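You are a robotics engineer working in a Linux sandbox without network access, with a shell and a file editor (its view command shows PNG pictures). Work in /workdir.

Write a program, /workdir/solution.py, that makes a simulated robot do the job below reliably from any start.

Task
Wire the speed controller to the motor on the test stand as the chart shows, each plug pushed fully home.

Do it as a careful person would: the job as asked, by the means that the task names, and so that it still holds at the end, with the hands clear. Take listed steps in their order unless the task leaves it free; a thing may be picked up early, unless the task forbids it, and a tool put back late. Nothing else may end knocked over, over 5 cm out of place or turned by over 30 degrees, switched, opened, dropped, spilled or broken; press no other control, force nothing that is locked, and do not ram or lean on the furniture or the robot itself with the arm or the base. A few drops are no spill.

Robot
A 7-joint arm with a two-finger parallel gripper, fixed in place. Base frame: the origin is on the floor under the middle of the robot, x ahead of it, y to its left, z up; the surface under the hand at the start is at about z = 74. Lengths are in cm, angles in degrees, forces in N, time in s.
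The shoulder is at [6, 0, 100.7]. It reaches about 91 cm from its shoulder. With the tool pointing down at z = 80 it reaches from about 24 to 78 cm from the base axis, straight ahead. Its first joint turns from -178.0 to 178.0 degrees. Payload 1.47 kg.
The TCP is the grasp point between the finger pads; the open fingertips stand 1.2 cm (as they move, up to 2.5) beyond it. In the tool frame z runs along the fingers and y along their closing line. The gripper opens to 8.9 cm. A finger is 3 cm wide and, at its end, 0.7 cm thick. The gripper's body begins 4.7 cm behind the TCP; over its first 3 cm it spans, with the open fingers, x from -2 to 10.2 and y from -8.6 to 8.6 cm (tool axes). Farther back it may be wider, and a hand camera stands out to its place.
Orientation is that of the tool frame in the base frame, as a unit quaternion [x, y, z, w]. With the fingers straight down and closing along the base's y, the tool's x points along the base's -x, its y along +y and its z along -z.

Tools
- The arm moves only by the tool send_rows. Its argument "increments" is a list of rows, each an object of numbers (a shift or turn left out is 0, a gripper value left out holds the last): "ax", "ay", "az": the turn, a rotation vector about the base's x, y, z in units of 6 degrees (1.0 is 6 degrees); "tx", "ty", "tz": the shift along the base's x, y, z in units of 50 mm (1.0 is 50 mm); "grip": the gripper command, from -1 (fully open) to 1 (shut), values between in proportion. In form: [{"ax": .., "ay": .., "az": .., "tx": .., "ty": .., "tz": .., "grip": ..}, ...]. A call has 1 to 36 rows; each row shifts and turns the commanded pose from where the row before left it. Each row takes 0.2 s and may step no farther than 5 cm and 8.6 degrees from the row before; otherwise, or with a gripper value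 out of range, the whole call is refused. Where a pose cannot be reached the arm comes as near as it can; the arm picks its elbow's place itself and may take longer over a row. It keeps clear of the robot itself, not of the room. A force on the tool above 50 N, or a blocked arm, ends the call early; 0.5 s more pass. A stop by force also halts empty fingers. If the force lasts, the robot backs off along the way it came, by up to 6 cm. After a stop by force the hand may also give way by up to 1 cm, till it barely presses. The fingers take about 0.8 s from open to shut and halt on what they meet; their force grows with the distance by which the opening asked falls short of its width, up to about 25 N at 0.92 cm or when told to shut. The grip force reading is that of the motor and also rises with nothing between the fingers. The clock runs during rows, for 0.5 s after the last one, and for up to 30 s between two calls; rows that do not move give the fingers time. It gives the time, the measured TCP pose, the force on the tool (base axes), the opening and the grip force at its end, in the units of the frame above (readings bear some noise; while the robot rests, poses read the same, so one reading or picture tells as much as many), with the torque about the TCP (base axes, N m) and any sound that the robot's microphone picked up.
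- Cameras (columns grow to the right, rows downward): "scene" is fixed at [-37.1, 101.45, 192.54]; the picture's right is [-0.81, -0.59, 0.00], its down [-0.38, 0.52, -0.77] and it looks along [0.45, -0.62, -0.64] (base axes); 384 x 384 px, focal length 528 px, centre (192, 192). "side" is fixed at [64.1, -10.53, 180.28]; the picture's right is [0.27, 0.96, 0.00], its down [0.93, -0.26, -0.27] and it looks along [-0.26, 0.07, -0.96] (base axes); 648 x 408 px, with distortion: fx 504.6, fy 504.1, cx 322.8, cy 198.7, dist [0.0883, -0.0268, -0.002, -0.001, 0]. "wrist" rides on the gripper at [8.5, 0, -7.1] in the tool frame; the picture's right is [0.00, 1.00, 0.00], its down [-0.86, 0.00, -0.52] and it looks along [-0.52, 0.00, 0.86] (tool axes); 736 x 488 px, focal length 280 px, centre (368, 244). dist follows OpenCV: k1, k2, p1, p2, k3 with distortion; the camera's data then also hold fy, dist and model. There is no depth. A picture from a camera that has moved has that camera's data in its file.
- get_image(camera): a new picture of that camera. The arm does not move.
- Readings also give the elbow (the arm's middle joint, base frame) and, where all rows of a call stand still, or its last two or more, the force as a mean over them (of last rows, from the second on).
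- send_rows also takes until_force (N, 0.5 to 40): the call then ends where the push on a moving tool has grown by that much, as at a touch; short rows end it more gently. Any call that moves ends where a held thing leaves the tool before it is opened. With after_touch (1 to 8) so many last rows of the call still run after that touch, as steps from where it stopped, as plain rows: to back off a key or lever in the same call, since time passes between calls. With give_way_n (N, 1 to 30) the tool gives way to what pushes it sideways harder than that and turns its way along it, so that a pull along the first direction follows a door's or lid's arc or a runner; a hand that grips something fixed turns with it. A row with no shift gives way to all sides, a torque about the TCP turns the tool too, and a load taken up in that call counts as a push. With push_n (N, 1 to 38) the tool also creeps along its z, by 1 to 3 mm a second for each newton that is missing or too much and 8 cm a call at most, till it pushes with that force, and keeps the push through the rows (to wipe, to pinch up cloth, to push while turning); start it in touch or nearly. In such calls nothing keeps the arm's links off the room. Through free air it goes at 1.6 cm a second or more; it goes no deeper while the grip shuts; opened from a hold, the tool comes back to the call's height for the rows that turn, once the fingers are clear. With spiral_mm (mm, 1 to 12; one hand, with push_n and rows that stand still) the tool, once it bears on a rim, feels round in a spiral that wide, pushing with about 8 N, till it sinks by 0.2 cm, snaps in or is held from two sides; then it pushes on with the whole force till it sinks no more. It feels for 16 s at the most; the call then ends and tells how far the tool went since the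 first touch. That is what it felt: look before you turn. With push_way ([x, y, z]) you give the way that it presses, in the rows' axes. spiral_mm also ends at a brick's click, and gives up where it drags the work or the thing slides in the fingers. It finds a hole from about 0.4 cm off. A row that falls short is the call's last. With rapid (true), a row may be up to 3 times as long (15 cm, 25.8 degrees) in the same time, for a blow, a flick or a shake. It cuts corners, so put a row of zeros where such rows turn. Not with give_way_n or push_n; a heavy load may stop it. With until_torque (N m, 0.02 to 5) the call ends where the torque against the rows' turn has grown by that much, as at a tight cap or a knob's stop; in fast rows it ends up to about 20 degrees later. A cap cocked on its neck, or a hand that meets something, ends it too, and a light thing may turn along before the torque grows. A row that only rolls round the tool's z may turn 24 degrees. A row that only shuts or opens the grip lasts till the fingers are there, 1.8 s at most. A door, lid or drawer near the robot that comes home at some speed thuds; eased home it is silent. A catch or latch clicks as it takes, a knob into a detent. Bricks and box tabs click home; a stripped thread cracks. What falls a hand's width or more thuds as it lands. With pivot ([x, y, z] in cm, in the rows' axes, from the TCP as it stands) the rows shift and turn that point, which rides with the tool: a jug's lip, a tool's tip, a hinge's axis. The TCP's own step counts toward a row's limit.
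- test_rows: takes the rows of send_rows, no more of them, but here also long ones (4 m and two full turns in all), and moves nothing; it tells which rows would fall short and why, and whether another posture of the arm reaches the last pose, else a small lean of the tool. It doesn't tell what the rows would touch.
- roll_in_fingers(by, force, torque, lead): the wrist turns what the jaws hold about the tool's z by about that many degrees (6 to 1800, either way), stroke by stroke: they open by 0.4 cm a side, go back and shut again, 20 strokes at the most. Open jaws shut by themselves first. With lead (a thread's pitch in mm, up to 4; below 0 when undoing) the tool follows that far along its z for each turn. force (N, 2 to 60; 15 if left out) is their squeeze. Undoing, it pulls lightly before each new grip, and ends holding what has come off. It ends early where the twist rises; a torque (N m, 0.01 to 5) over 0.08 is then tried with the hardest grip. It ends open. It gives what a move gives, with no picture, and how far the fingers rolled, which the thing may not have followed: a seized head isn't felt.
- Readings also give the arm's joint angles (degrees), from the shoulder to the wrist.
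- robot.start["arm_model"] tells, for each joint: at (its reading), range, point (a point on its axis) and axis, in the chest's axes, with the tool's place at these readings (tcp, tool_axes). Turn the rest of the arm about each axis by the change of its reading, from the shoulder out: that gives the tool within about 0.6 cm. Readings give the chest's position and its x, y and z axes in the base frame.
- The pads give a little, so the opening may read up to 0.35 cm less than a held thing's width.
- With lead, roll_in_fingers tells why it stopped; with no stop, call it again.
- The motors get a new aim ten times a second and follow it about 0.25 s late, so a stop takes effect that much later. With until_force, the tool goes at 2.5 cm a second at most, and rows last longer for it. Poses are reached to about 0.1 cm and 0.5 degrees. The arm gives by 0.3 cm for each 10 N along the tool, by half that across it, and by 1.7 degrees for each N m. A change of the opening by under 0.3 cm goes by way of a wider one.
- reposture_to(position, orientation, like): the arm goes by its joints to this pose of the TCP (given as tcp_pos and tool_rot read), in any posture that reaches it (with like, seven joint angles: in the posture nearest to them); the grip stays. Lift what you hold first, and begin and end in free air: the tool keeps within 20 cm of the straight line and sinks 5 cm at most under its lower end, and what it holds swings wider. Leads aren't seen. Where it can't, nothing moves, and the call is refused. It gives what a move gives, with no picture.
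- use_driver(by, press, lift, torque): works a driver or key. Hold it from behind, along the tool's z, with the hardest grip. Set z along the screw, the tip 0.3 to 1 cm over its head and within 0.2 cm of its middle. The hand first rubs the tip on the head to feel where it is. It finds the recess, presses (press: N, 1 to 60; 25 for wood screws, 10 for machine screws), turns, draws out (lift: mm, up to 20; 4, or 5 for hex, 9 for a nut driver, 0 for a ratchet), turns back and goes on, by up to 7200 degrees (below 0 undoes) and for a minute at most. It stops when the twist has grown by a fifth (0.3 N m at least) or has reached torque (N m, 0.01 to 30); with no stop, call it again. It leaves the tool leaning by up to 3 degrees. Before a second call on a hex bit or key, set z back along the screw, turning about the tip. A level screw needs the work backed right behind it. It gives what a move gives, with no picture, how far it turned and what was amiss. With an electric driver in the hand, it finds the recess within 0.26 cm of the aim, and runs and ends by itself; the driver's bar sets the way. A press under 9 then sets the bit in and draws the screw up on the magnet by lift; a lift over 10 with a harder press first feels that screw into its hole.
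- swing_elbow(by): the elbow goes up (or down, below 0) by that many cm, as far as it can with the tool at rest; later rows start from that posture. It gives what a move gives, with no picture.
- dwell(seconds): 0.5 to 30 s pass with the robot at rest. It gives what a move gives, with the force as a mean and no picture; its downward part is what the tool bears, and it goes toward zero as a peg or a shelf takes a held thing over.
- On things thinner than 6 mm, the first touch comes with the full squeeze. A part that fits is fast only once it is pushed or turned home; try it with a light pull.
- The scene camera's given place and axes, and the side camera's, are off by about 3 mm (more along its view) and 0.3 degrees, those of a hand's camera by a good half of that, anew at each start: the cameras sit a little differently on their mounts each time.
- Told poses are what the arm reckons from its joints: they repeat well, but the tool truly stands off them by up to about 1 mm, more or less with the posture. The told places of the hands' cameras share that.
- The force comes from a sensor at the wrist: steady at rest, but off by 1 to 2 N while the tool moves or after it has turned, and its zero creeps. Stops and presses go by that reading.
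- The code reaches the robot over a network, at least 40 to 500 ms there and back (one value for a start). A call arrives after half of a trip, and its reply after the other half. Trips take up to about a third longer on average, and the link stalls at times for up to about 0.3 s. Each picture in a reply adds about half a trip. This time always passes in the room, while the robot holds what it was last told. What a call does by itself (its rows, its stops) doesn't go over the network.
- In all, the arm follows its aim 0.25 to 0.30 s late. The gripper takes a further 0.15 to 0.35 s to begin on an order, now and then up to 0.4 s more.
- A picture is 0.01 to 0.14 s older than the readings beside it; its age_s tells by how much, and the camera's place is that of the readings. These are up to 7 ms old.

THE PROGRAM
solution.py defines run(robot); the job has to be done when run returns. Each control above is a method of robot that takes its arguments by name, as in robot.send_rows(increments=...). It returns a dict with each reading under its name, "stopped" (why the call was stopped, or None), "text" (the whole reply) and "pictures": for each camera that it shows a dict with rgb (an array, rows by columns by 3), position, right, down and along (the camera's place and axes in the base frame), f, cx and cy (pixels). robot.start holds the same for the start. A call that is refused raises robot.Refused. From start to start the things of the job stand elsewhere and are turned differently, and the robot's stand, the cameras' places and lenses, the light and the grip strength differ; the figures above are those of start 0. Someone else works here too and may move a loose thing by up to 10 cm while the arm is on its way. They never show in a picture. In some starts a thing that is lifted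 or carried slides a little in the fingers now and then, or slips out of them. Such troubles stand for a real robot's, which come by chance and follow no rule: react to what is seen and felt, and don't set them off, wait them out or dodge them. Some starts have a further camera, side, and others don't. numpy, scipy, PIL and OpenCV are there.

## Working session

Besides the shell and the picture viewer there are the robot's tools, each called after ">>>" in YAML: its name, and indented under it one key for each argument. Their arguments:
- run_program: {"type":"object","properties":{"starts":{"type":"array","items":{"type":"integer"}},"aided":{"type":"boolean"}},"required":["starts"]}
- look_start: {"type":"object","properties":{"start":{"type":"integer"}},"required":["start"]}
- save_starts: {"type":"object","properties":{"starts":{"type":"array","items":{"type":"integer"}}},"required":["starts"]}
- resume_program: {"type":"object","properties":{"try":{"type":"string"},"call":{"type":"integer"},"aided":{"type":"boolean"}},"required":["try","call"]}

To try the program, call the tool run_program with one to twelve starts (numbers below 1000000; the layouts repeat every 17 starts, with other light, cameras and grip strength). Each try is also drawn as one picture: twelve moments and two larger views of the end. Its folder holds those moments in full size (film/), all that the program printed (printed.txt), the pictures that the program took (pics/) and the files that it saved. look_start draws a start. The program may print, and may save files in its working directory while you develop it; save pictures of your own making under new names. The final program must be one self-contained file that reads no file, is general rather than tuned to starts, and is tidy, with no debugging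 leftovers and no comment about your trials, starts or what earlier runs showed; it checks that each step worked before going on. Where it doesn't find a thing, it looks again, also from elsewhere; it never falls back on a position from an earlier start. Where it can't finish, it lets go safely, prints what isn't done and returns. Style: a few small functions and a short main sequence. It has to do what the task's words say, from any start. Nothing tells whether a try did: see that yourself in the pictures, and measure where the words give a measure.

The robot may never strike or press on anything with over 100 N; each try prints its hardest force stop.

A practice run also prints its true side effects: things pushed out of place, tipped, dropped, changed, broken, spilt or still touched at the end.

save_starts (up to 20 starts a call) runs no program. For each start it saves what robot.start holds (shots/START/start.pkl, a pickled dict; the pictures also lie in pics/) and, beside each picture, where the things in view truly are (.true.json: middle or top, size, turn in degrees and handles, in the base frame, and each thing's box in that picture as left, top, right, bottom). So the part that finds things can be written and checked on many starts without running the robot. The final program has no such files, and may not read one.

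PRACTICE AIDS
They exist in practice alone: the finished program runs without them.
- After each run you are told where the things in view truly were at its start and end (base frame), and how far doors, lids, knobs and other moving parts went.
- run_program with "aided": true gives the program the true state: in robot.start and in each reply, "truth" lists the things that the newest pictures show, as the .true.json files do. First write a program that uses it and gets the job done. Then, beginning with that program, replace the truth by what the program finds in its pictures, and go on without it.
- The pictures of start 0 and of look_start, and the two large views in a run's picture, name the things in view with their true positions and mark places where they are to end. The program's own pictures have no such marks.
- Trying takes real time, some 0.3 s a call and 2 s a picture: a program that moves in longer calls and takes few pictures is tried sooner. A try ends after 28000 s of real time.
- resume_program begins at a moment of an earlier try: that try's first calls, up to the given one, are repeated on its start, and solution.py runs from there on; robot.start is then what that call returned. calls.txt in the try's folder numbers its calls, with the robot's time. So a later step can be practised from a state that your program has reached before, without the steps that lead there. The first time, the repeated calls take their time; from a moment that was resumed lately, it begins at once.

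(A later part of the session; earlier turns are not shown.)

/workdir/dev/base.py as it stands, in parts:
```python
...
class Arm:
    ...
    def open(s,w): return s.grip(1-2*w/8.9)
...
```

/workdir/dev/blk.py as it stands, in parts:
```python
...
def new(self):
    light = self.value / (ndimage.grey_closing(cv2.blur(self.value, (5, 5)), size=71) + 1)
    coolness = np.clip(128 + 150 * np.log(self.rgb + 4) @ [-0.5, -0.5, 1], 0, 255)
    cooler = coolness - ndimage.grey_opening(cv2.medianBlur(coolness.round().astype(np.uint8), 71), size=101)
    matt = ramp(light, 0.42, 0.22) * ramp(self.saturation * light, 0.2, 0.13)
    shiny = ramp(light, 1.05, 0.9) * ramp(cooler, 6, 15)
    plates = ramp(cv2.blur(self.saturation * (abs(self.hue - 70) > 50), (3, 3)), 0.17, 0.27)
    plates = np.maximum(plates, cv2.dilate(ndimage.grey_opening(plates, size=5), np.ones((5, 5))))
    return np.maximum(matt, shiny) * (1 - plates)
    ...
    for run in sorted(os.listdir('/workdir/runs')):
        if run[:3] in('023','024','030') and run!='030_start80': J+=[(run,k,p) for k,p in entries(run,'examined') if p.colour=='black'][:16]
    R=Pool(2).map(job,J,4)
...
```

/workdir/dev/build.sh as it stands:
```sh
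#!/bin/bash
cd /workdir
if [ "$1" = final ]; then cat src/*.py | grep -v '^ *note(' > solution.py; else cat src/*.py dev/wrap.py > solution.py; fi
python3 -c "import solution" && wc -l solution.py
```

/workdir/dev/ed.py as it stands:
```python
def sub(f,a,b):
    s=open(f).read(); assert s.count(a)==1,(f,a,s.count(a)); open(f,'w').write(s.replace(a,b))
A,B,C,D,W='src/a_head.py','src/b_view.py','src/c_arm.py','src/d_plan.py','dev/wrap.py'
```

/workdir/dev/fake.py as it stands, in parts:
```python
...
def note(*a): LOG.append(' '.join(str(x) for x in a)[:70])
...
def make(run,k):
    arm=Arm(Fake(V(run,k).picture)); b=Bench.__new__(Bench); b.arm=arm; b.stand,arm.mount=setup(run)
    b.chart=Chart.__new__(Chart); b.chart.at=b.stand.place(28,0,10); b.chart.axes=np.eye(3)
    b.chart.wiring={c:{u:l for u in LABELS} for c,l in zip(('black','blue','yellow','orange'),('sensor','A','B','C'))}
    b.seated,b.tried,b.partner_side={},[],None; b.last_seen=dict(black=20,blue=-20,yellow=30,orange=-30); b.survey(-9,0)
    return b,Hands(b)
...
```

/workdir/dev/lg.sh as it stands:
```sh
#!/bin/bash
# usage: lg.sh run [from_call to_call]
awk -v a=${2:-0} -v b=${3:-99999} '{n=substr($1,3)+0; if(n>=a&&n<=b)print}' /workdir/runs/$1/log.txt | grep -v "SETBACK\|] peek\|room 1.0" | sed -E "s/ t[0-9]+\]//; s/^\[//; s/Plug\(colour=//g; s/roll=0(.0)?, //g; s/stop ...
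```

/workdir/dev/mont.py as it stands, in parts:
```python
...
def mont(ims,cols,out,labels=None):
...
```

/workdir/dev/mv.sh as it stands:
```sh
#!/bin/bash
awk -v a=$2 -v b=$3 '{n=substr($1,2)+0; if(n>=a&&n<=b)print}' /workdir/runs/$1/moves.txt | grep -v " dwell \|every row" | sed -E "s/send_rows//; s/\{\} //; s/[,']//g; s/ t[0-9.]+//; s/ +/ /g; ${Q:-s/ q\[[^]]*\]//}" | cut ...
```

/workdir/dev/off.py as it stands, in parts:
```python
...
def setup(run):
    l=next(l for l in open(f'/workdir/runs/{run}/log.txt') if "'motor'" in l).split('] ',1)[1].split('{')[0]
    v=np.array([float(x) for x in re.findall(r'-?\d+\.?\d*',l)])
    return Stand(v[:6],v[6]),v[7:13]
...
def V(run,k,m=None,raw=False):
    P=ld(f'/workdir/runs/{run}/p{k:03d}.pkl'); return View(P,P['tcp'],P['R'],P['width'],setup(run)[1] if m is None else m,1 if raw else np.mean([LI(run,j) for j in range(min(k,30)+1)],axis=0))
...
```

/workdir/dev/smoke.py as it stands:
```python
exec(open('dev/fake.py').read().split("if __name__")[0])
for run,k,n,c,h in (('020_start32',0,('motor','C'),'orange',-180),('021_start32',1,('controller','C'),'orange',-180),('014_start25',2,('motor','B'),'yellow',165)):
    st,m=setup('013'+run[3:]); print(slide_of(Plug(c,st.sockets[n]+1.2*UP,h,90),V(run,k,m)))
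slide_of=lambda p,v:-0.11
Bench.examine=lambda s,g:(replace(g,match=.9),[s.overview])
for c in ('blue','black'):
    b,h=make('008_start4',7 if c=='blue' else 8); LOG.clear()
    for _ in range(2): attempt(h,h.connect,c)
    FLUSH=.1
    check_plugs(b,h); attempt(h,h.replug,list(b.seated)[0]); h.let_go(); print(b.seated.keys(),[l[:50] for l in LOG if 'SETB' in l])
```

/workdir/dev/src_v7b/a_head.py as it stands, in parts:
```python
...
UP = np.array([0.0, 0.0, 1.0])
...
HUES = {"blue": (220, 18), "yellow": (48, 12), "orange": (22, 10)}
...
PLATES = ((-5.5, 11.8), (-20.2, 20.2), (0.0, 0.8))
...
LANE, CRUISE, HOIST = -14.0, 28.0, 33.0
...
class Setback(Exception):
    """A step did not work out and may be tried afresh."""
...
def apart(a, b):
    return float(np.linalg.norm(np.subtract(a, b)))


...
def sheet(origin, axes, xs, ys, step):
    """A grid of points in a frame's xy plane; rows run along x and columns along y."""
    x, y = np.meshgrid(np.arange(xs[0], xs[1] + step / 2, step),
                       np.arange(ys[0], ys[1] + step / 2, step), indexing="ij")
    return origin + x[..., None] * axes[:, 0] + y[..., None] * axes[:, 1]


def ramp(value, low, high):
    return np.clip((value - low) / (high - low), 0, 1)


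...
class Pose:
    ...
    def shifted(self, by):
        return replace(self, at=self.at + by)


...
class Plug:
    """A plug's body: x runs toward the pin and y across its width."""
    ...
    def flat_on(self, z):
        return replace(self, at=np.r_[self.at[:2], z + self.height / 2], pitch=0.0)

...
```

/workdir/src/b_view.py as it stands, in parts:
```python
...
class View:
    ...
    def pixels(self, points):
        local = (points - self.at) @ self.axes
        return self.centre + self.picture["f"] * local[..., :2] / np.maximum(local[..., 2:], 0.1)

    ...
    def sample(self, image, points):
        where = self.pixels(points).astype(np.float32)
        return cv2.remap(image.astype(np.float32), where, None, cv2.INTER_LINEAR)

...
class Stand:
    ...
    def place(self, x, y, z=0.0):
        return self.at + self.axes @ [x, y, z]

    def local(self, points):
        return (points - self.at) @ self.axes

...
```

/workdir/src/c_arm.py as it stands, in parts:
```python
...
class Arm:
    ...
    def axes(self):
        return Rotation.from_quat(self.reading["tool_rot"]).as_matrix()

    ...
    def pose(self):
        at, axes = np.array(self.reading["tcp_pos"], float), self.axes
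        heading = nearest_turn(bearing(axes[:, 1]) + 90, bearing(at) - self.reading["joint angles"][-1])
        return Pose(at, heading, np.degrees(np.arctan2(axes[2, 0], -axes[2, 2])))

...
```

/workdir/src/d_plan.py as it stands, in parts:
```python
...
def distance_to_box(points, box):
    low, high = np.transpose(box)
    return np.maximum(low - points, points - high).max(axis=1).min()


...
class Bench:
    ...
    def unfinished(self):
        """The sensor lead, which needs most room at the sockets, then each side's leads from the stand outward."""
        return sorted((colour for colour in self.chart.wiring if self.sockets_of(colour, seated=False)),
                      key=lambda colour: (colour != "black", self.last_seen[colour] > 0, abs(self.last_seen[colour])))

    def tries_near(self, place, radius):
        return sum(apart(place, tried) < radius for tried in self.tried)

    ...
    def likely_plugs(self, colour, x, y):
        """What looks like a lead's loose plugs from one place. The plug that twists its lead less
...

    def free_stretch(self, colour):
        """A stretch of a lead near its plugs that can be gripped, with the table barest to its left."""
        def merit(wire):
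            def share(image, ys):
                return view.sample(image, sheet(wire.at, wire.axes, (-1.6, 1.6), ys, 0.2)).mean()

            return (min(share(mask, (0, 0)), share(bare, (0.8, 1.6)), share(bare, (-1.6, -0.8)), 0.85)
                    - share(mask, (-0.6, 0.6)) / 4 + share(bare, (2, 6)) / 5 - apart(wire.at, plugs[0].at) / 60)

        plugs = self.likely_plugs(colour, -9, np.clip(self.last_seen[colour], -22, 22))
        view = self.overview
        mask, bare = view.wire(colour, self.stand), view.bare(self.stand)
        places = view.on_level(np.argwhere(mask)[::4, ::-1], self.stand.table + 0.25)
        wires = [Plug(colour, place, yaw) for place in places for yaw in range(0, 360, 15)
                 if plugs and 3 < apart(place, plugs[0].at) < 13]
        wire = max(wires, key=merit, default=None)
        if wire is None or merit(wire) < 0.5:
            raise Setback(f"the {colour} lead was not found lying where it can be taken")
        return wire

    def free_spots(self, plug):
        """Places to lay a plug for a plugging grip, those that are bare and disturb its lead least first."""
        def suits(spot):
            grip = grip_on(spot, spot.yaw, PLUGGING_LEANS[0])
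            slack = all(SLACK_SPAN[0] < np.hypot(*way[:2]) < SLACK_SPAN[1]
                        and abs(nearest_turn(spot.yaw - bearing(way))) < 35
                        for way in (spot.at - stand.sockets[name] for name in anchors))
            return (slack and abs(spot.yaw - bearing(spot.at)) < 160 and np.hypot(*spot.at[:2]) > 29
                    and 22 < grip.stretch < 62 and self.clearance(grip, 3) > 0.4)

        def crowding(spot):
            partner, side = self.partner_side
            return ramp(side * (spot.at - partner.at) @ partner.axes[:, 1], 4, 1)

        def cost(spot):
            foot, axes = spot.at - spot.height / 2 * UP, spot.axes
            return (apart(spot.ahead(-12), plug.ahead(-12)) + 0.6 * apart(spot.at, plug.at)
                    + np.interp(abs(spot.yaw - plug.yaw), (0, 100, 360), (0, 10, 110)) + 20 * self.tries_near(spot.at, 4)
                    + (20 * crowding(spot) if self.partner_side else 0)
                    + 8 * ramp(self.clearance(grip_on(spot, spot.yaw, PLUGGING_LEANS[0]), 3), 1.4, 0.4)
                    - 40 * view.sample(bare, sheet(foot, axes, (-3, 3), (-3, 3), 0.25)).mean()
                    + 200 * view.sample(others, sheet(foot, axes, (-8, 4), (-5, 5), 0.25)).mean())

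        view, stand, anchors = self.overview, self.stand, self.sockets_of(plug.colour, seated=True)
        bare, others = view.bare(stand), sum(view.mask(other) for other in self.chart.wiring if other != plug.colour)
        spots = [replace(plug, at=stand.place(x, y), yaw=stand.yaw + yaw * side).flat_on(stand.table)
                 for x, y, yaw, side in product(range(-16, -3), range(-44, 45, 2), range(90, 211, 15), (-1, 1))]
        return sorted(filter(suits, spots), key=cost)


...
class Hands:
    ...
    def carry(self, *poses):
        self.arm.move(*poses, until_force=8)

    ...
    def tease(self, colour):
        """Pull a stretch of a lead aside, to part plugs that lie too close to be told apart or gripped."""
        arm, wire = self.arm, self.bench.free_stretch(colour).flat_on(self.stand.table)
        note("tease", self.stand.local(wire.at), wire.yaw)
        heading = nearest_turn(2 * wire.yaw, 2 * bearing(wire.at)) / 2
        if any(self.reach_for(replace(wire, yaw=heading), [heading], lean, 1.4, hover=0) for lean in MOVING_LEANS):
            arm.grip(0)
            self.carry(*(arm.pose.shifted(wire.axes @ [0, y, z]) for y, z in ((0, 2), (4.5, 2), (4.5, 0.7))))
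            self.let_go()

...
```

```bash
cd /workdir && python3 - <<'E'
s=open('dev/blk.py').read()
s=s.replace('''    plates = ramp(cv2.blur(self.saturation * (abs(self.hue - 70) > 50), (3, 3)), 0.17, 0.27)
''','''    weight = np.select([abs(self.hue - 225) < 105, abs(self.hue - 70) > 50], [1, 0.6])
    plates = ramp(cv2.blur(self.saturation * weight, (3, 3)), 0.17, 0.27)
''').replace("in('023','024','030')","in('024','030','034')")
open('dev/blk.py','w').write(s)
E
time python3 dev/blk.py
```

```text
89 [ 0.79  0.8   0.48 30.37  0.8   0.48 30.38] [0.7  0.69 0.27 0.01 0.68 0.27 0.01] [  0.84   0.84   0.78 179.84   0.84   0.78 179.84]
024_start52 113 0.59 [0.55 0.5  2.03 0.55 0.5  2.03]
024_start52 115 0.57 [0.58 0.52 2.56 0.58 0.52 2.56]
024_start52 120 0.58 [0.56 0.54 1.13 0.56 0.54 1.13]
024_start52 122 0.58 [0.58 0.48 2.1  0.58 0.48 2.1 ]
024_start52 125 0.58 [0.56 0.51 1.35 0.56 0.51 1.35]
024_start52 127 0.55 [0.58 0.35 0.54 0.58 0.35 0.54]
024_start52 130 0.57 [0.55 0.46 1.74 0.55 0.46 1.74]
024_start52 132 0.56 [0.57 0.36 1.58 0.57 0.36 1.58]
024_start52 136 0.65 [ 0.65  0.87 15.12  0.65  0.87 15.12]
024_start52 145 0.55 [0.47 0.76 6.9  0.5  0.76 6.03]
024_start52 155 0.27 [  0.28   0.9  179.54   0.29   0.87 179.27]
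024_start53 18 0.7 [0.7  0.4  0.67 0.7  0.4  0.67]
024_start56 26 0.62 [ 0.73  0.08 72.19  0.73  0.08 72.19]
024_start56 40 0.71 [ 0.7   0.39 70.    0.7   0.39 70.  ]
024_start70 17 0.47 [  0.6    0.57 162.66   0.6    0.57 162.66]
024_start70 20 0.53 [0.59 0.48 2.68 0.59 0.48 2.68]
024_start70 23 0.57 [0.7  0.42 1.69 0.7  0.42 1.69]
024_start70 26 0.58 [0.7  0.39 1.74 0.7  0.39 1.74]
030_start120 28 0.46 [ 0.54  0.58 10.82  0.54  0.58 10.82]
030_start120 35 0.42 [  0.64   0.95 170.82   0.64   0.95 170.82]
030_start120 44 0.45 [  0.79   0.59 178.78   0.79   0.59 178.78]
030_start120 49 0.46 [  0.72   0.57 178.46   0.72   0.57 178.46]
030_start120 52 0.56 [  0.59   0.51 179.94   0.59   0.51 179.94]
034_start209 72 0.49 [  0.49   0.43 178.85   0.49   0.43 178.85]
034_start209 77 0.46 [  0.46   0.61 179.72   0.46   0.61 179.72]
034_start209 80 0.54 [0.58 0.05 8.51 0.58 0.05 8.51]
034_start209 83 0.64 [  0.66   0.39 179.82   0.66   0.39 179.82]
034_start209 98 0.62 [  0.64   0.51 170.75   0.64   0.51 170.75]
034_start209 104 0.57 [  0.56   1.06 179.19   0.57   1.06 179.15]
034_start209 106 0.67 [  0.68   0.73 178.12   0.67   0.74 178.1 ]
034_start209 117 0.69 [ 0.71  0.58 91.11  0.71  0.58 91.11]
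034_start209 132 0.67 [ 0.69  0.41 17.8   0.69  0.41 17.8 ]
034_start248 21 0.64 [0.66 0.28 1.62 0.66 0.28 1.62]
034_start248 96 0.64 [  0.64   0.47 162.27   0.64   0.47 162.27]
034_start248 116 0.7 [  0.69   0.37 179.04   0.69   0.37 179.36]
034_start256 18 0.58 [0.57 0.78 9.94 0.57 0.78 9.94]
034_start256 23 0.59 [ 0.58  0.92 10.34  0.58  0.92 10.33]
034_start256 26 0.58 [0.58 0.82 9.93 0.58 0.83 9.97]
034_start256 31 0.58 [0.58 0.65 7.26 0.58 0.65 7.26]
034_start256 39 0.64 [0.64 0.63 5.73 0.64 0.63 5.73]
034_start256 51 0.7 [0.7  0.65 2.86 0.68 0.68 2.9 ]
034_start80 11 0.66 [0.77 0.39 0.34 0.77 0.39 0.34]
034_start80 18 0.65 [0.72 0.49 0.08 0.72 0.49 0.08]
false [(0.36, 0.36, 0.23, '4_start52', 118), (0.38, 0.37, 0.21, '0_start120', 23), (0.48, 0.48, 0.39, '4_start256', 33), (0.49, 0.49, 0.54, '0_start120', 57), (0.59, 0.59, 0.55, '0_start120', 63), (0.68, 0.68, 0.46, '4_start256', 28)]
real	2m54.997s
user	5m42.688s
sys	0m2.202s
```

```bash
cd /workdir && python3 - <<'E'
exec(open('/workdir/dev/off.py').read())
import os
for run in sorted(os.listdir('runs')):
    if run[:3]!='034': continue
    st,m=setup(run); P=pickle.load(open(sorted(glob.glob(f'runs/{run}/p*.pkl'))[-1],'rb'))
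    d=[np.array(x['centre'])-s for x in P['truth'] if 'plug' in x['name'] for s in st.sockets.values() if apart(x['centre'],s+.75*UP)<.7]
    print(run,len(d),np.mean(d,0),m)
E
W=110 dev/lg.sh 034_start256 34 88 | cut -c1-200; Q='s/x/x/' W=120 dev/mv.sh 034_start256 72 80;  W=110 dev/lg.sh 034_start256 184 232 | cut -c1-200; Q='s/x/x/' W=120 dev/mv.sh 034_start256 222 230
```

```text
034_start204 8 [ 0.   -0.09  0.83] [ 0.02  0.08 -0.04  0.01  0.09  0.03]
034_start207 8 [0.03 0.1  0.87] [ 0.04 -0.07 -0.08 -0.05 -0.06 -0.07]
034_start209 7 [ 0.01 -0.01  0.82] [-0.02  0.14  0.21 -0.01  0.03 -0.06]
034_start212 8 [-0.11 -0.02  0.75] [ 0.04 -0.01 -0.02  0.08  0.09  0.04]
034_start218 8 [-0.04  0.01  0.76] [ 0.07  0.1  -0.03 -0.06  0.05  0.01]
034_start222 8 [ 0.04 -0.02  0.81] [-0.06 -0.21 -0.14 -0.   -0.03  0.13]
034_start227 8 [-0.04 -0.    0.87] [ 0.05  0.15 -0.03 -0.01 -0.04 -0.05]
034_start233 8 [-0.04 -0.12  0.84] [-0.07 -0.09 -0.27 -0.03  0.01  0.12]
034_start245 6 [-0.05 -0.06  0.67] [ 0.17 -0.08  0.06  0.07  0.11 -0.01]
034_start248 8 [0.12 0.04 0.84] [ 0.1   0.09  0.01 -0.    0.07 -0.03]
034_start256 6 [-0.02 -0.01  0.75] [-0.06 -0.07 -0.02 -0.06 -0.04  0.11]
034_start80 8 [-0.01  0.06  0.77] [ 0.07  0.02  0.02 -0.04 -0.03  0.02]

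c34 p8 leads {black: 25.18 blue: -17.69 yellow: 45.04 orange: -36.13}; ===== black 2
c37 p9 guesses [[3.25 29.08] 155 0.82 [1.48 25.3 ] 154 0.81]
c44 p11 examined black  155.84 -3.55 roll=23.91 0.84 [3.29 29.02 0.6 ]
c45 p11 reach 155.84 0
c52 p11 crosses False
c53 p11 regrip [-6. 38. 0.5] 135.14 7
c59 p12 caged 0.15
c60 p12 shut 1.81 0.22
c62 p13 in hand 1.54 0.07 1.81
c65 p13 shut 1.76 0.14
c67 p14 in hand 1.33 0.20 1.76
c70 p15 in hand 1.52 0.15 1.68
c71 p15 heading 90.14 28.33
c75 p15 rim [0.04 0.03 -0.09]
c76 p15 sank 0.0
c79 p15 pushed motor sensor [0.43 -0.44 -0.73] False
c82 p15 raised the black plug did not snap in
c83 p15 regrip [-12. -0. 0.5] 90.14 15
c88 p15 ===== black 2
c72 15 [41.18 -6.73 82.87] F[0.0 2.3 0.1] w1.68 q[-43 -3 49 148 -46 48 -49] 
c74 1 [41.12 -6.73 82.77] F[-0.2 2.1 0.2] w1.68 q[-43 -3 49 148 -46 48 -49] 
c75 24 {until_force: 3} [41.16 -6.66 81.51] F[0.0 0.3 1.2] w1.68 q[-43 1 49 148 -51 48 -44] stopped in row 16: the force
c76 16 {until_force: 9} [41.19 -6.66 81.51] F[0.0 -0.1 1.1] w1.68 q[-43 1 49 148 -51 49 -44] stopped in row 6: the force
c77 10 {push_n: 9 spiral_mm: 5 push_way: [0 0 -1]} [41.57 -6.91 81.06] F[-3.6 2.5 6.7] w1.72 q[-42 4 47 146 -52 51 -42] 
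c78 2 {until_force: 10} [41.57 -7.0 81.07] F[-2.4 0.6 2.1] w1.72 q[-42 4 47 146 -52 51 -42] 
c79 24 {until_force: 21} [41.67 -7.12 80.86] F[-0.8 0.3 3.0] w1.72 q[-41 5 46 146 -53 51 -41] stopped in row 11: the for
c80 12 [41.67 -7.02 83.1] F[-0.1 -0.3 -0.4] w1.72 q[-41 -2 47 146 -46 50 -47] 

c184 p34 ===== black 2
c190 p35 guesses [[-16.6  0.19] 468 0.70 [15.6  -21.28] 453 0.64]
c198 p37 examined black  621.77 69.76 roll=101.44 0.02 [16.08 -26.05 -6.48]
c207 p39 examined black  468.21 -9.95 roll=176.44 0.64 [-16.57 0.52 1.42]; room 0.97
c208 p39 reach 108.21 48
c215 p39 shut 1.72 0.33
c217 p40 in hand 1.19 0.05 1.72; crosses False
c220 p41 in hand 1.25 0.0 1.72
c221 p41 heading 90.14 33.70
c225 p41 rim [0.04 0.02 -0.06]
c226 p41 sank 0.06
c229 p41 pushed controller sensor [0.06 0.41 -1.24] False
c232 p41 raised the black plug did not snap in
c222 14 [41.11 4.47 82.32] F[-0.3 2.1 0.7] w1.72 q[-37 20 67 136 -54 76 -24] 
c224 1 [41.09 4.46 82.43] F[-0.4 2.1 0.7] w1.72 q[-37 20 67 136 -54 76 -24] 
c225 24 {until_force: 3} [41.14 4.48 81.11] F[0.1 0.2 0.7] w1.72 q[-34 23 64 136 -57 76 -22] stopped in row 16: the forc
c226 16 {until_force: 9} [41.19 4.56 81.05] F[0.2 2.0 0.3] w1.72 q[-34 23 64 136 -57 77 -21] stopped in row 6: the force
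c227 10 {push_n: 9 spiral_mm: 5 push_way: [0 0 -1]} [41.26 4.93 80.06] F[2.2 -0.8 7.5] w1.72 q[-29 25 59 134 -57 77 -19]
c228 2 {until_force: 10} [41.26 4.91 80.07] F[2.0 -1.1 5.6] w1.72 q[-29 25 59 134 -56 77 -19] 
c229 24 {until_force: 21} [41.26 4.9 79.91] F[2.0 -0.7 1.9] w1.72 q[-28 25 58 134 -57 77 -19] stopped in row 11: the for
c230 12 [41.11 4.9 82.13] F[0.2 0.0 -0.1] w1.72 q[-31 20 62 135 -53 76 -22] 
```

```bash
cd /workdir && python3 - <<'E'
exec(open('dev/ed.py').read())
sub(B,'''        plates = ramp(cv2.blur(self.saturation * (abs(self.hue - 70) > 50), (3, 3)), 0.17, 0.27)
''','''        plate_hue = np.select([abs(self.hue - 225) < 105, abs(self.hue - 70) > 50], [1, 0.6])
        plates = ramp(cv2.blur(self.saturation * plate_hue, (3, 3)), 0.17, 0.27)
''')
s=open(D).read(); i=s.index('    def free_stretch'); j=s.index('    def free_spots')
s=s[:i]+'''    def free_stretch(self, colour):
        """A stretch of a lead near its plugs that can be gripped, and a pull away from them onto bare table."""
        def pull(wire):
            return wire.axes @ [np.copysign(3.5, (wire.at - ends) @ wire.axes[:, 0]), 4.5, 0]

        def merit(wire):
            def share(image, ys):
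                return view.sample(image, sheet(wire.at, wire.axes, (-1.6, 1.6), ys, 0.2)).mean()

            return (min(share(mask, (0, 0)), share(bare, (0.8, 1.6)), share(bare, (-1.6, -0.8)), 0.85)
                    - share(mask, (-0.6, 0.6)) / 4 + share(bare, (2, 6)) / 5 - apart(wire.at, ends) / 80
                    - ramp(stand.local(wire.at + pull(wire))[0], LANE, -22) / 4 - self.tries_near(wire.at, 3) / 20)

        plugs = self.likely_plugs(colour, -9, np.clip(self.last_seen[colour], -22, 22))
        view, stand = self.overview, self.stand
        mask, bare = view.wire(colour, stand), view.bare(stand)
        table = sheet(stand.place(0, 0, 0.25), stand.axes, (-21.5, 13), (-58, 58), 0.2)
        shown = view.sample(mask, table)
        thickest = table.reshape(-1, 3)[cv2.blur(shown, (9, 9)).argmax()]
        ends = plugs[0].at if plugs and plugs[0].match > 0.6 else thickest
        wires = [Plug(colour, place, yaw) for place in table[shown > 0.6][::2] for yaw in range(0, 360, 15)
                 if 3 < apart(place, ends) < 20]
        wire = max(wires, key=merit, default=None)
        if wire is None or merit(wire) < 0.4:
            raise Setback(f"the {colour} lead was not found lying where it can be taken")
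        return wire.flat_on(stand.table), pull(wire)

'''+s[j:]
open(D,'w').write(s)
sub(D,'''        arm, wire = self.arm, self.bench.free_stretch(colour).flat_on(self.stand.table)
        note("tease", self.stand.local(wire.at), wire.yaw)''','''        arm, (wire, pull) = self.arm, self.bench.free_stretch(colour)
        note("tease", self.stand.local(wire.at), wire.yaw, pull)''')
sub(D,'''            self.carry(*(arm.pose.shifted(wire.axes @ [0, y, z]) for y, z in ((0, 2), (4.5, 2), (4.5, 0.7))))''',
'''            self.carry(*(arm.pose.shifted(way) for way in (2 * UP, pull + 2 * UP, pull + 0.7 * UP)))''')
sub(D,'''                    + 200 * view.sample(others, sheet(foot, axes, (-8, 4), (-5, 5), 0.25)).mean())
''','''                    + 200 * view.sample(others, sheet(foot, axes, (-8, 4), (-5, 5), 0.25)).mean()
                    + 20 * view.sample(waiting, np.linspace(spot.at, plug.at, 120)[None]).max())
''')
sub(D,'''        spots = [replace(plug, at=stand.place(x, y)''','''        waiting = sum(view.mask(other) * (other != plug.colour and other in self.unfinished()) for other in HUES)
        spots = [replace(plug, at=stand.place(x, y)''')
E
cat > /tmp/a.py <<'E'
exec(open('dev/fake.py').read().split("if __name__")[0])
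ims=[]
ks=[int(re.match(r"\[c\d+ p(\d+)",l)[1]) for l in open('runs/034_start256/log.txt') if 'raised the yellow lead was not' in l]
for run,k,c in (('034_start245',87,'orange'),('034_start245',194,'blue'),('034_start256',ks[0],'yellow'),('008_start5',12,'black')):
    b,h=make(run,k); v=V(run,k)
    def sv(x,y): b.overview=v; return v
    b.survey=sv; t=time.time()
    im=v.picture['rgb'].copy()
    try:
        w,p=b.free_stretch(c); print(b.stand.local(w.at),w.yaw,p,time.time()-t)
        cv2.arrowedLine(im,tuple(v.pixels(w.at).astype(int)),tuple(v.pixels(w.at+p).astype(int)),(0,255,0),2)
    except Setback as e: print(e)
    ims.append(im[:350,40:700])
mont(ims,2,'v/a.png')
E
python3 /tmp/a.py
```

```text
[-11.3  -24.6    0.55] 165 [ 2.22 -5.25  0.  ] 2.1999640464782715
[-14.7  -12.8    0.55] 150 [ 0.78 -5.65  0.  ] 3.6738851070404053
[-4.9  22.2   0.55] 150 [ 0.78 -5.65  0.  ] 1.0850188732147217
[-11.1  23.2   0.5] 165 [ 2.22 -5.25  0.  ] 2.9410786628723145
```

View /workdir/v/a.png

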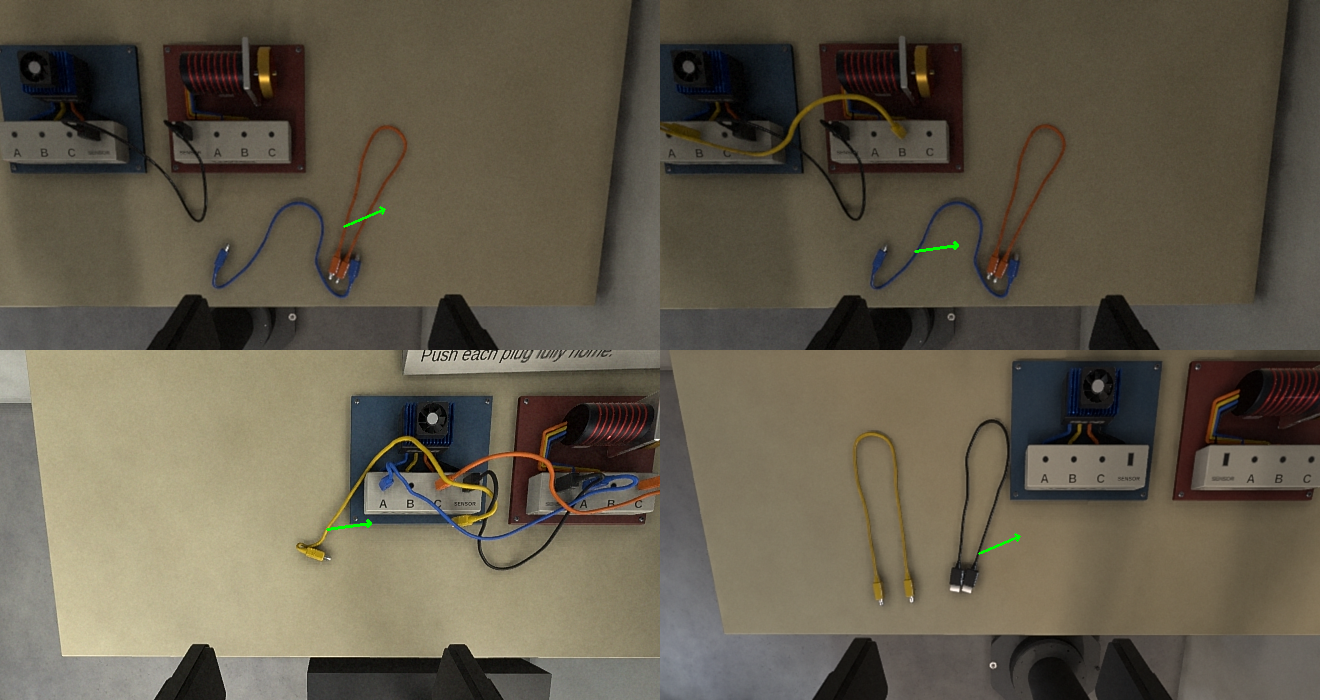

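```bash
cd /workdir && python3 - <<'E'
exec(open('dev/ed.py').read())
sub(D,'''            return (min(share(mask, (0, 0)), share(bare, (0.8, 1.6)), share(bare, (-1.6, -0.8)), 0.85)
                    - share(mask, (-0.6, 0.6)) / 4 + share(bare, (2, 6)) / 5 - apart(wire.at, ends) / 80
                    - ramp(stand.local(wire.at + pull(wire))[0], LANE, -22) / 4 - self.tries_near(wire.at, 3) / 20)
''','''            goal = stand.local(wire.at + pull(wire))
            return (min(share(mask, (0, 0)), share(bare, (0.8, 1.6)), share(bare, (-1.6, -0.8)), 0.85)
                    - share(mask, (-0.6, 0.6)) / 4 - 2 * share(mask, (1, 5)) + share(bare, (2, 6)) / 5
                    - apart(wire.at, ends) / 80 - self.tries_near(wire.at, 3) / 20
                    - ramp(goal[0], LANE, -22) / 4 - ramp(distance_to_box(goal[None], PLATES), 4, 0) / 2)
''')
sub(D,"merit(wire) < 0.4:","merit(wire) < 0.3:")
E
python3 /tmp/a.py; sed -i 's/h.replug,list/h.replug,list/' dev/smoke.py; python3 dev/smoke.py; dev/build.sh; W=120 dev/mv.sh 034_start256 1140 1150;  W=110 dev/lg.sh 034_start256 1126 1150
```

```text
[ -8.3  -28.4    0.55] 150 [ 0.78 -5.65  0.  ] 2.367405891418457
[-14.7  -12.8    0.55] 150 [ 0.78 -5.65  0.  ] 4.082459449768066
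[-4.9  22.2   0.55] 330 [5.28 2.15 0.  ] 1.0678586959838867
[-4.9 24.8  0.5] 345 [4.55 3.44 0.  ] 2.861985683441162
-0.44999999999999973
-0.22499999999999964
-0.09999999999999964
dict_keys([('controller', 'A'), ('motor', 'A')]) []
dict_keys([('controller', 'sensor'), ('motor', 'sensor')]) []
1524 solution.py
c1141 3 [29.72 9.14 84.81] F[0.1 -0.4 0.2] w8.83 
c1142 2 [29.7 9.1 84.78] F[-0.2 0.0 0.1] w2.56 
c1143 7 {until_force: 15} [29.74 9.03 78.83] F[0.2 -0.1 0.2] w2.6 
c1145 1 [29.81 9.09 78.86] F[0.2 0.2 0.0] w2.6 
c1146 13 {until_force: 3} [29.79 9.08 77.27] F[0.1 0.2 0.0] w2.56 
c1147 2 [29.88 9.26 77.44] F[0.2 0.2 0.4] w0.0 stopped in row 1: the force on the tool passed its limit at 50 N (the rea
c1148 2 [29.88 9.26 77.46] F[0.2 0.3 0.8] w0.99 
c1149 4 [29.91 9.22 83.42] F[-0.1 -0.1 0.0] w0.99 

c1126 p161 ===== yellow 1
c1132 p162 guesses [[-12.41 10.99] 237 0.80]
c1139 p164 examined yellow  236.87 0.03 0.84 [-12.36 11. 0.56]
c1140 p164 reach -123.12 48
c1147 p164 raised the yellow plug is not in the fingers
```

```bash
cd /workdir && Q='s/x/x/' W=230 dev/mv.sh 034_start256 1112 1160 | cut -c1-200;  W=110 dev/lg.sh 034_start256 1105 1125; grep -n "^c1147" runs/034_start256/moves.txt
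```

```text
c1113 pic 160 [([28.5 7.3 74.8] 143.0 90)]
c1114 3 [25.11 11.1 86.8] F[-0.4 0.0 -0.5] w8.88 q[-14 -45 50 159 26 70 134] 
c1116 pic 161 [([28.5 7.3 74.8] 143.0 90)]
c1118 3 [29.92 9.38 84.88] F[-0.4 0.5 -1.0] w8.88 q[-44 -19 78 144 1 71 146] 
c1119 2 [29.92 9.35 84.86] F[-0.1 0.3 -1.3] w2.56 q[-44 -20 78 144 1 71 146] 
c1120 7 {until_force: 15} [29.91 9.25 78.83] F[-0.2 0.2 0.0] w2.56 q[-80 -34 118 136 7 71 144] 
c1122 1 [29.84 9.33 78.83] F[-0.1 0.4 0.1] w2.56 q[-80 -34 118 136 7 71 144] 
c1123 13 {until_force: 3} [29.92 9.37 77.25] F[-0.2 0.1 0.0] w2.56 q[-82 -36 121 136 9 69 143] 
c1124 2 [30.02 9.51 77.44] F[0.4 1.4 5.9] w0.2 q[-82 -36 121 135 9 70 143] 
c1125 2 [30.01 9.51 77.47] F[0.0 0.1 -0.1] w1.2 q[-82 -36 121 135 9 70 143] 
c1126 4 [29.91 9.34 83.27] F[-0.3 0.1 -0.2] w1.2 q[-73 -27 109 136 1 78 146] 
c1128 8 [29.93 9.34 102.23] F[0.4 -0.8 0.2] w1.2 q[-15 -51 25 144 19 84 117] 
c1129 18 [27.23 7.74 102.13] F[-0.4 0.3 -1.1] w1.2 q[25 -77 4 164 -6 72 28] 
c1130 2 [27.24 7.76 102.13] F[-0.5 0.1 -1.0] w8.83 q[25 -77 4 164 -6 72 27] 
c1132 pic 162 [([28.4 7.0 74.8] 147.0 90)]
c1133 18 [29.91 8.11 101.92] F[0.0 -0.4 0.3] w8.83 q[-18 -52 25 145 19 85 120] 
c1134 5 [33.12 5.19 86.86] F[-0.3 -0.2 0.4] w8.83 q[-28 -29 46 153 12 59 128] 
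c1136 pic 163 [([28.4 7.0 74.8] 147.0 90)]
c1137 3 [24.84 10.64 86.77] F[0.0 -0.4 0.3] w8.83 q[-11 -45 47 161 24 70 134] 
c1139 pic 164 [([28.4 7.0 74.8] 147.0 90)]
c1141 3 [29.72 9.14 84.81] F[0.1 -0.4 0.2] w8.83 q[-42 -15 74 144 -2 71 152] 
c1142 2 [29.7 9.1 84.78] F[-0.2 0.0 0.1] w2.56 q[-42 -15 75 144 -2 71 152] 
c1143 7 {until_force: 15} [29.74 9.03 78.83] F[0.2 -0.1 0.2] w2.6 q[-88 -30 124 135 4 73 150] 
c1145 1 [29.81 9.09 78.86] F[0.2 0.2 0.0] w2.6 q[-88 -30 124 135 4 72 149] 
c1146 13 {until_force: 3} [29.79 9.08 77.27] F[0.1 0.2 0.0] w2.56 q[-90 -32 126 135 6 70 149] 
c1147 2 [29.88 9.26 77.44] F[0.2 0.2 0.4] w0.0 q[-90 -32 126 135 6 71 149] stopped in row 1: the force on the tool passed its limit at 50 N (the readings are from after the stop); the commanded pose i
c1148 2 [29.88 9.26 77.46] F[0.2 0.3 0.8] w0.99 q[-90 -32 126 135 6 71 149] 
c1149 4 [29.91 9.22 83.42] F[-0.1 -0.1 0.0] w0.99 q[-82 -21 117 135 -2 79 153] 
c1151 8 [29.89 9.23 102.23] F[0.3 0.0 0.6] w0.99 q[-113 55 150 143 -24 88 172] 
c1152 18 [19.21 -11.49 102.19] F[-0.4 0.4 -1.1] w0.99 q[-138 118 161 157 -40 117 22] 
c1152 reposture_to REFUSED it found no way there; nothing moved
c1153 7 [38.56 -23.16 106.98] F[-0.2 0.5 -0.5] w0.99 q[-117 62 124 112 -50 106 41] 
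c1154 reposture_to 0 [38.63 -23.1 106.99] F[-0.2 0.4 -0.3] w0.99 q[-34 -16 -1 116 0 79 -4] 
c1155 6 [19.21 -11.53 102.12] F[-0.2 0.3 -0.6] w0.99 q[-34 -88 -18 163 -4 85 -38] 
c1156 2 [19.24 -11.48 102.16] F[-0.3 0.5 -1.1] w8.88 q[-34 -88 -18 163 -4 85 -38] 
c1158 pic 165 []
c1159 5 [27.09 7.42 102.14] F[-0.3 0.2 -0.9] w8.88 q[-10 -86 22 163 24 78 -4] 

c1105 p158 ===== yellow 1
c1109 p159 guesses [[-12.2 11.3] 233 0.80]
c1116 p161 examined yellow  233.62 0.65 0.86 [-12.19 11.27 0.59]
c1117 p161 reach -118.37 48
c1124 p161 raised the yellow plug is not in the fingers
1153:c1147 send_rows 2 {} t2687.0 [29.88, 9.26, 77.44] F[0.2, 0.2, 0.4] w0.0 q[-90, -32, 126, 135, 6, 71, 149]  stopped in row 1: the force on the tool passed its limit at 50 N (the readings are from after the stop); the commanded pose is now the measured one
```

```bash
cd /workdir && cp -r src dev/src_v8 && dev/build.sh
```

```text
1524 solution.py
```

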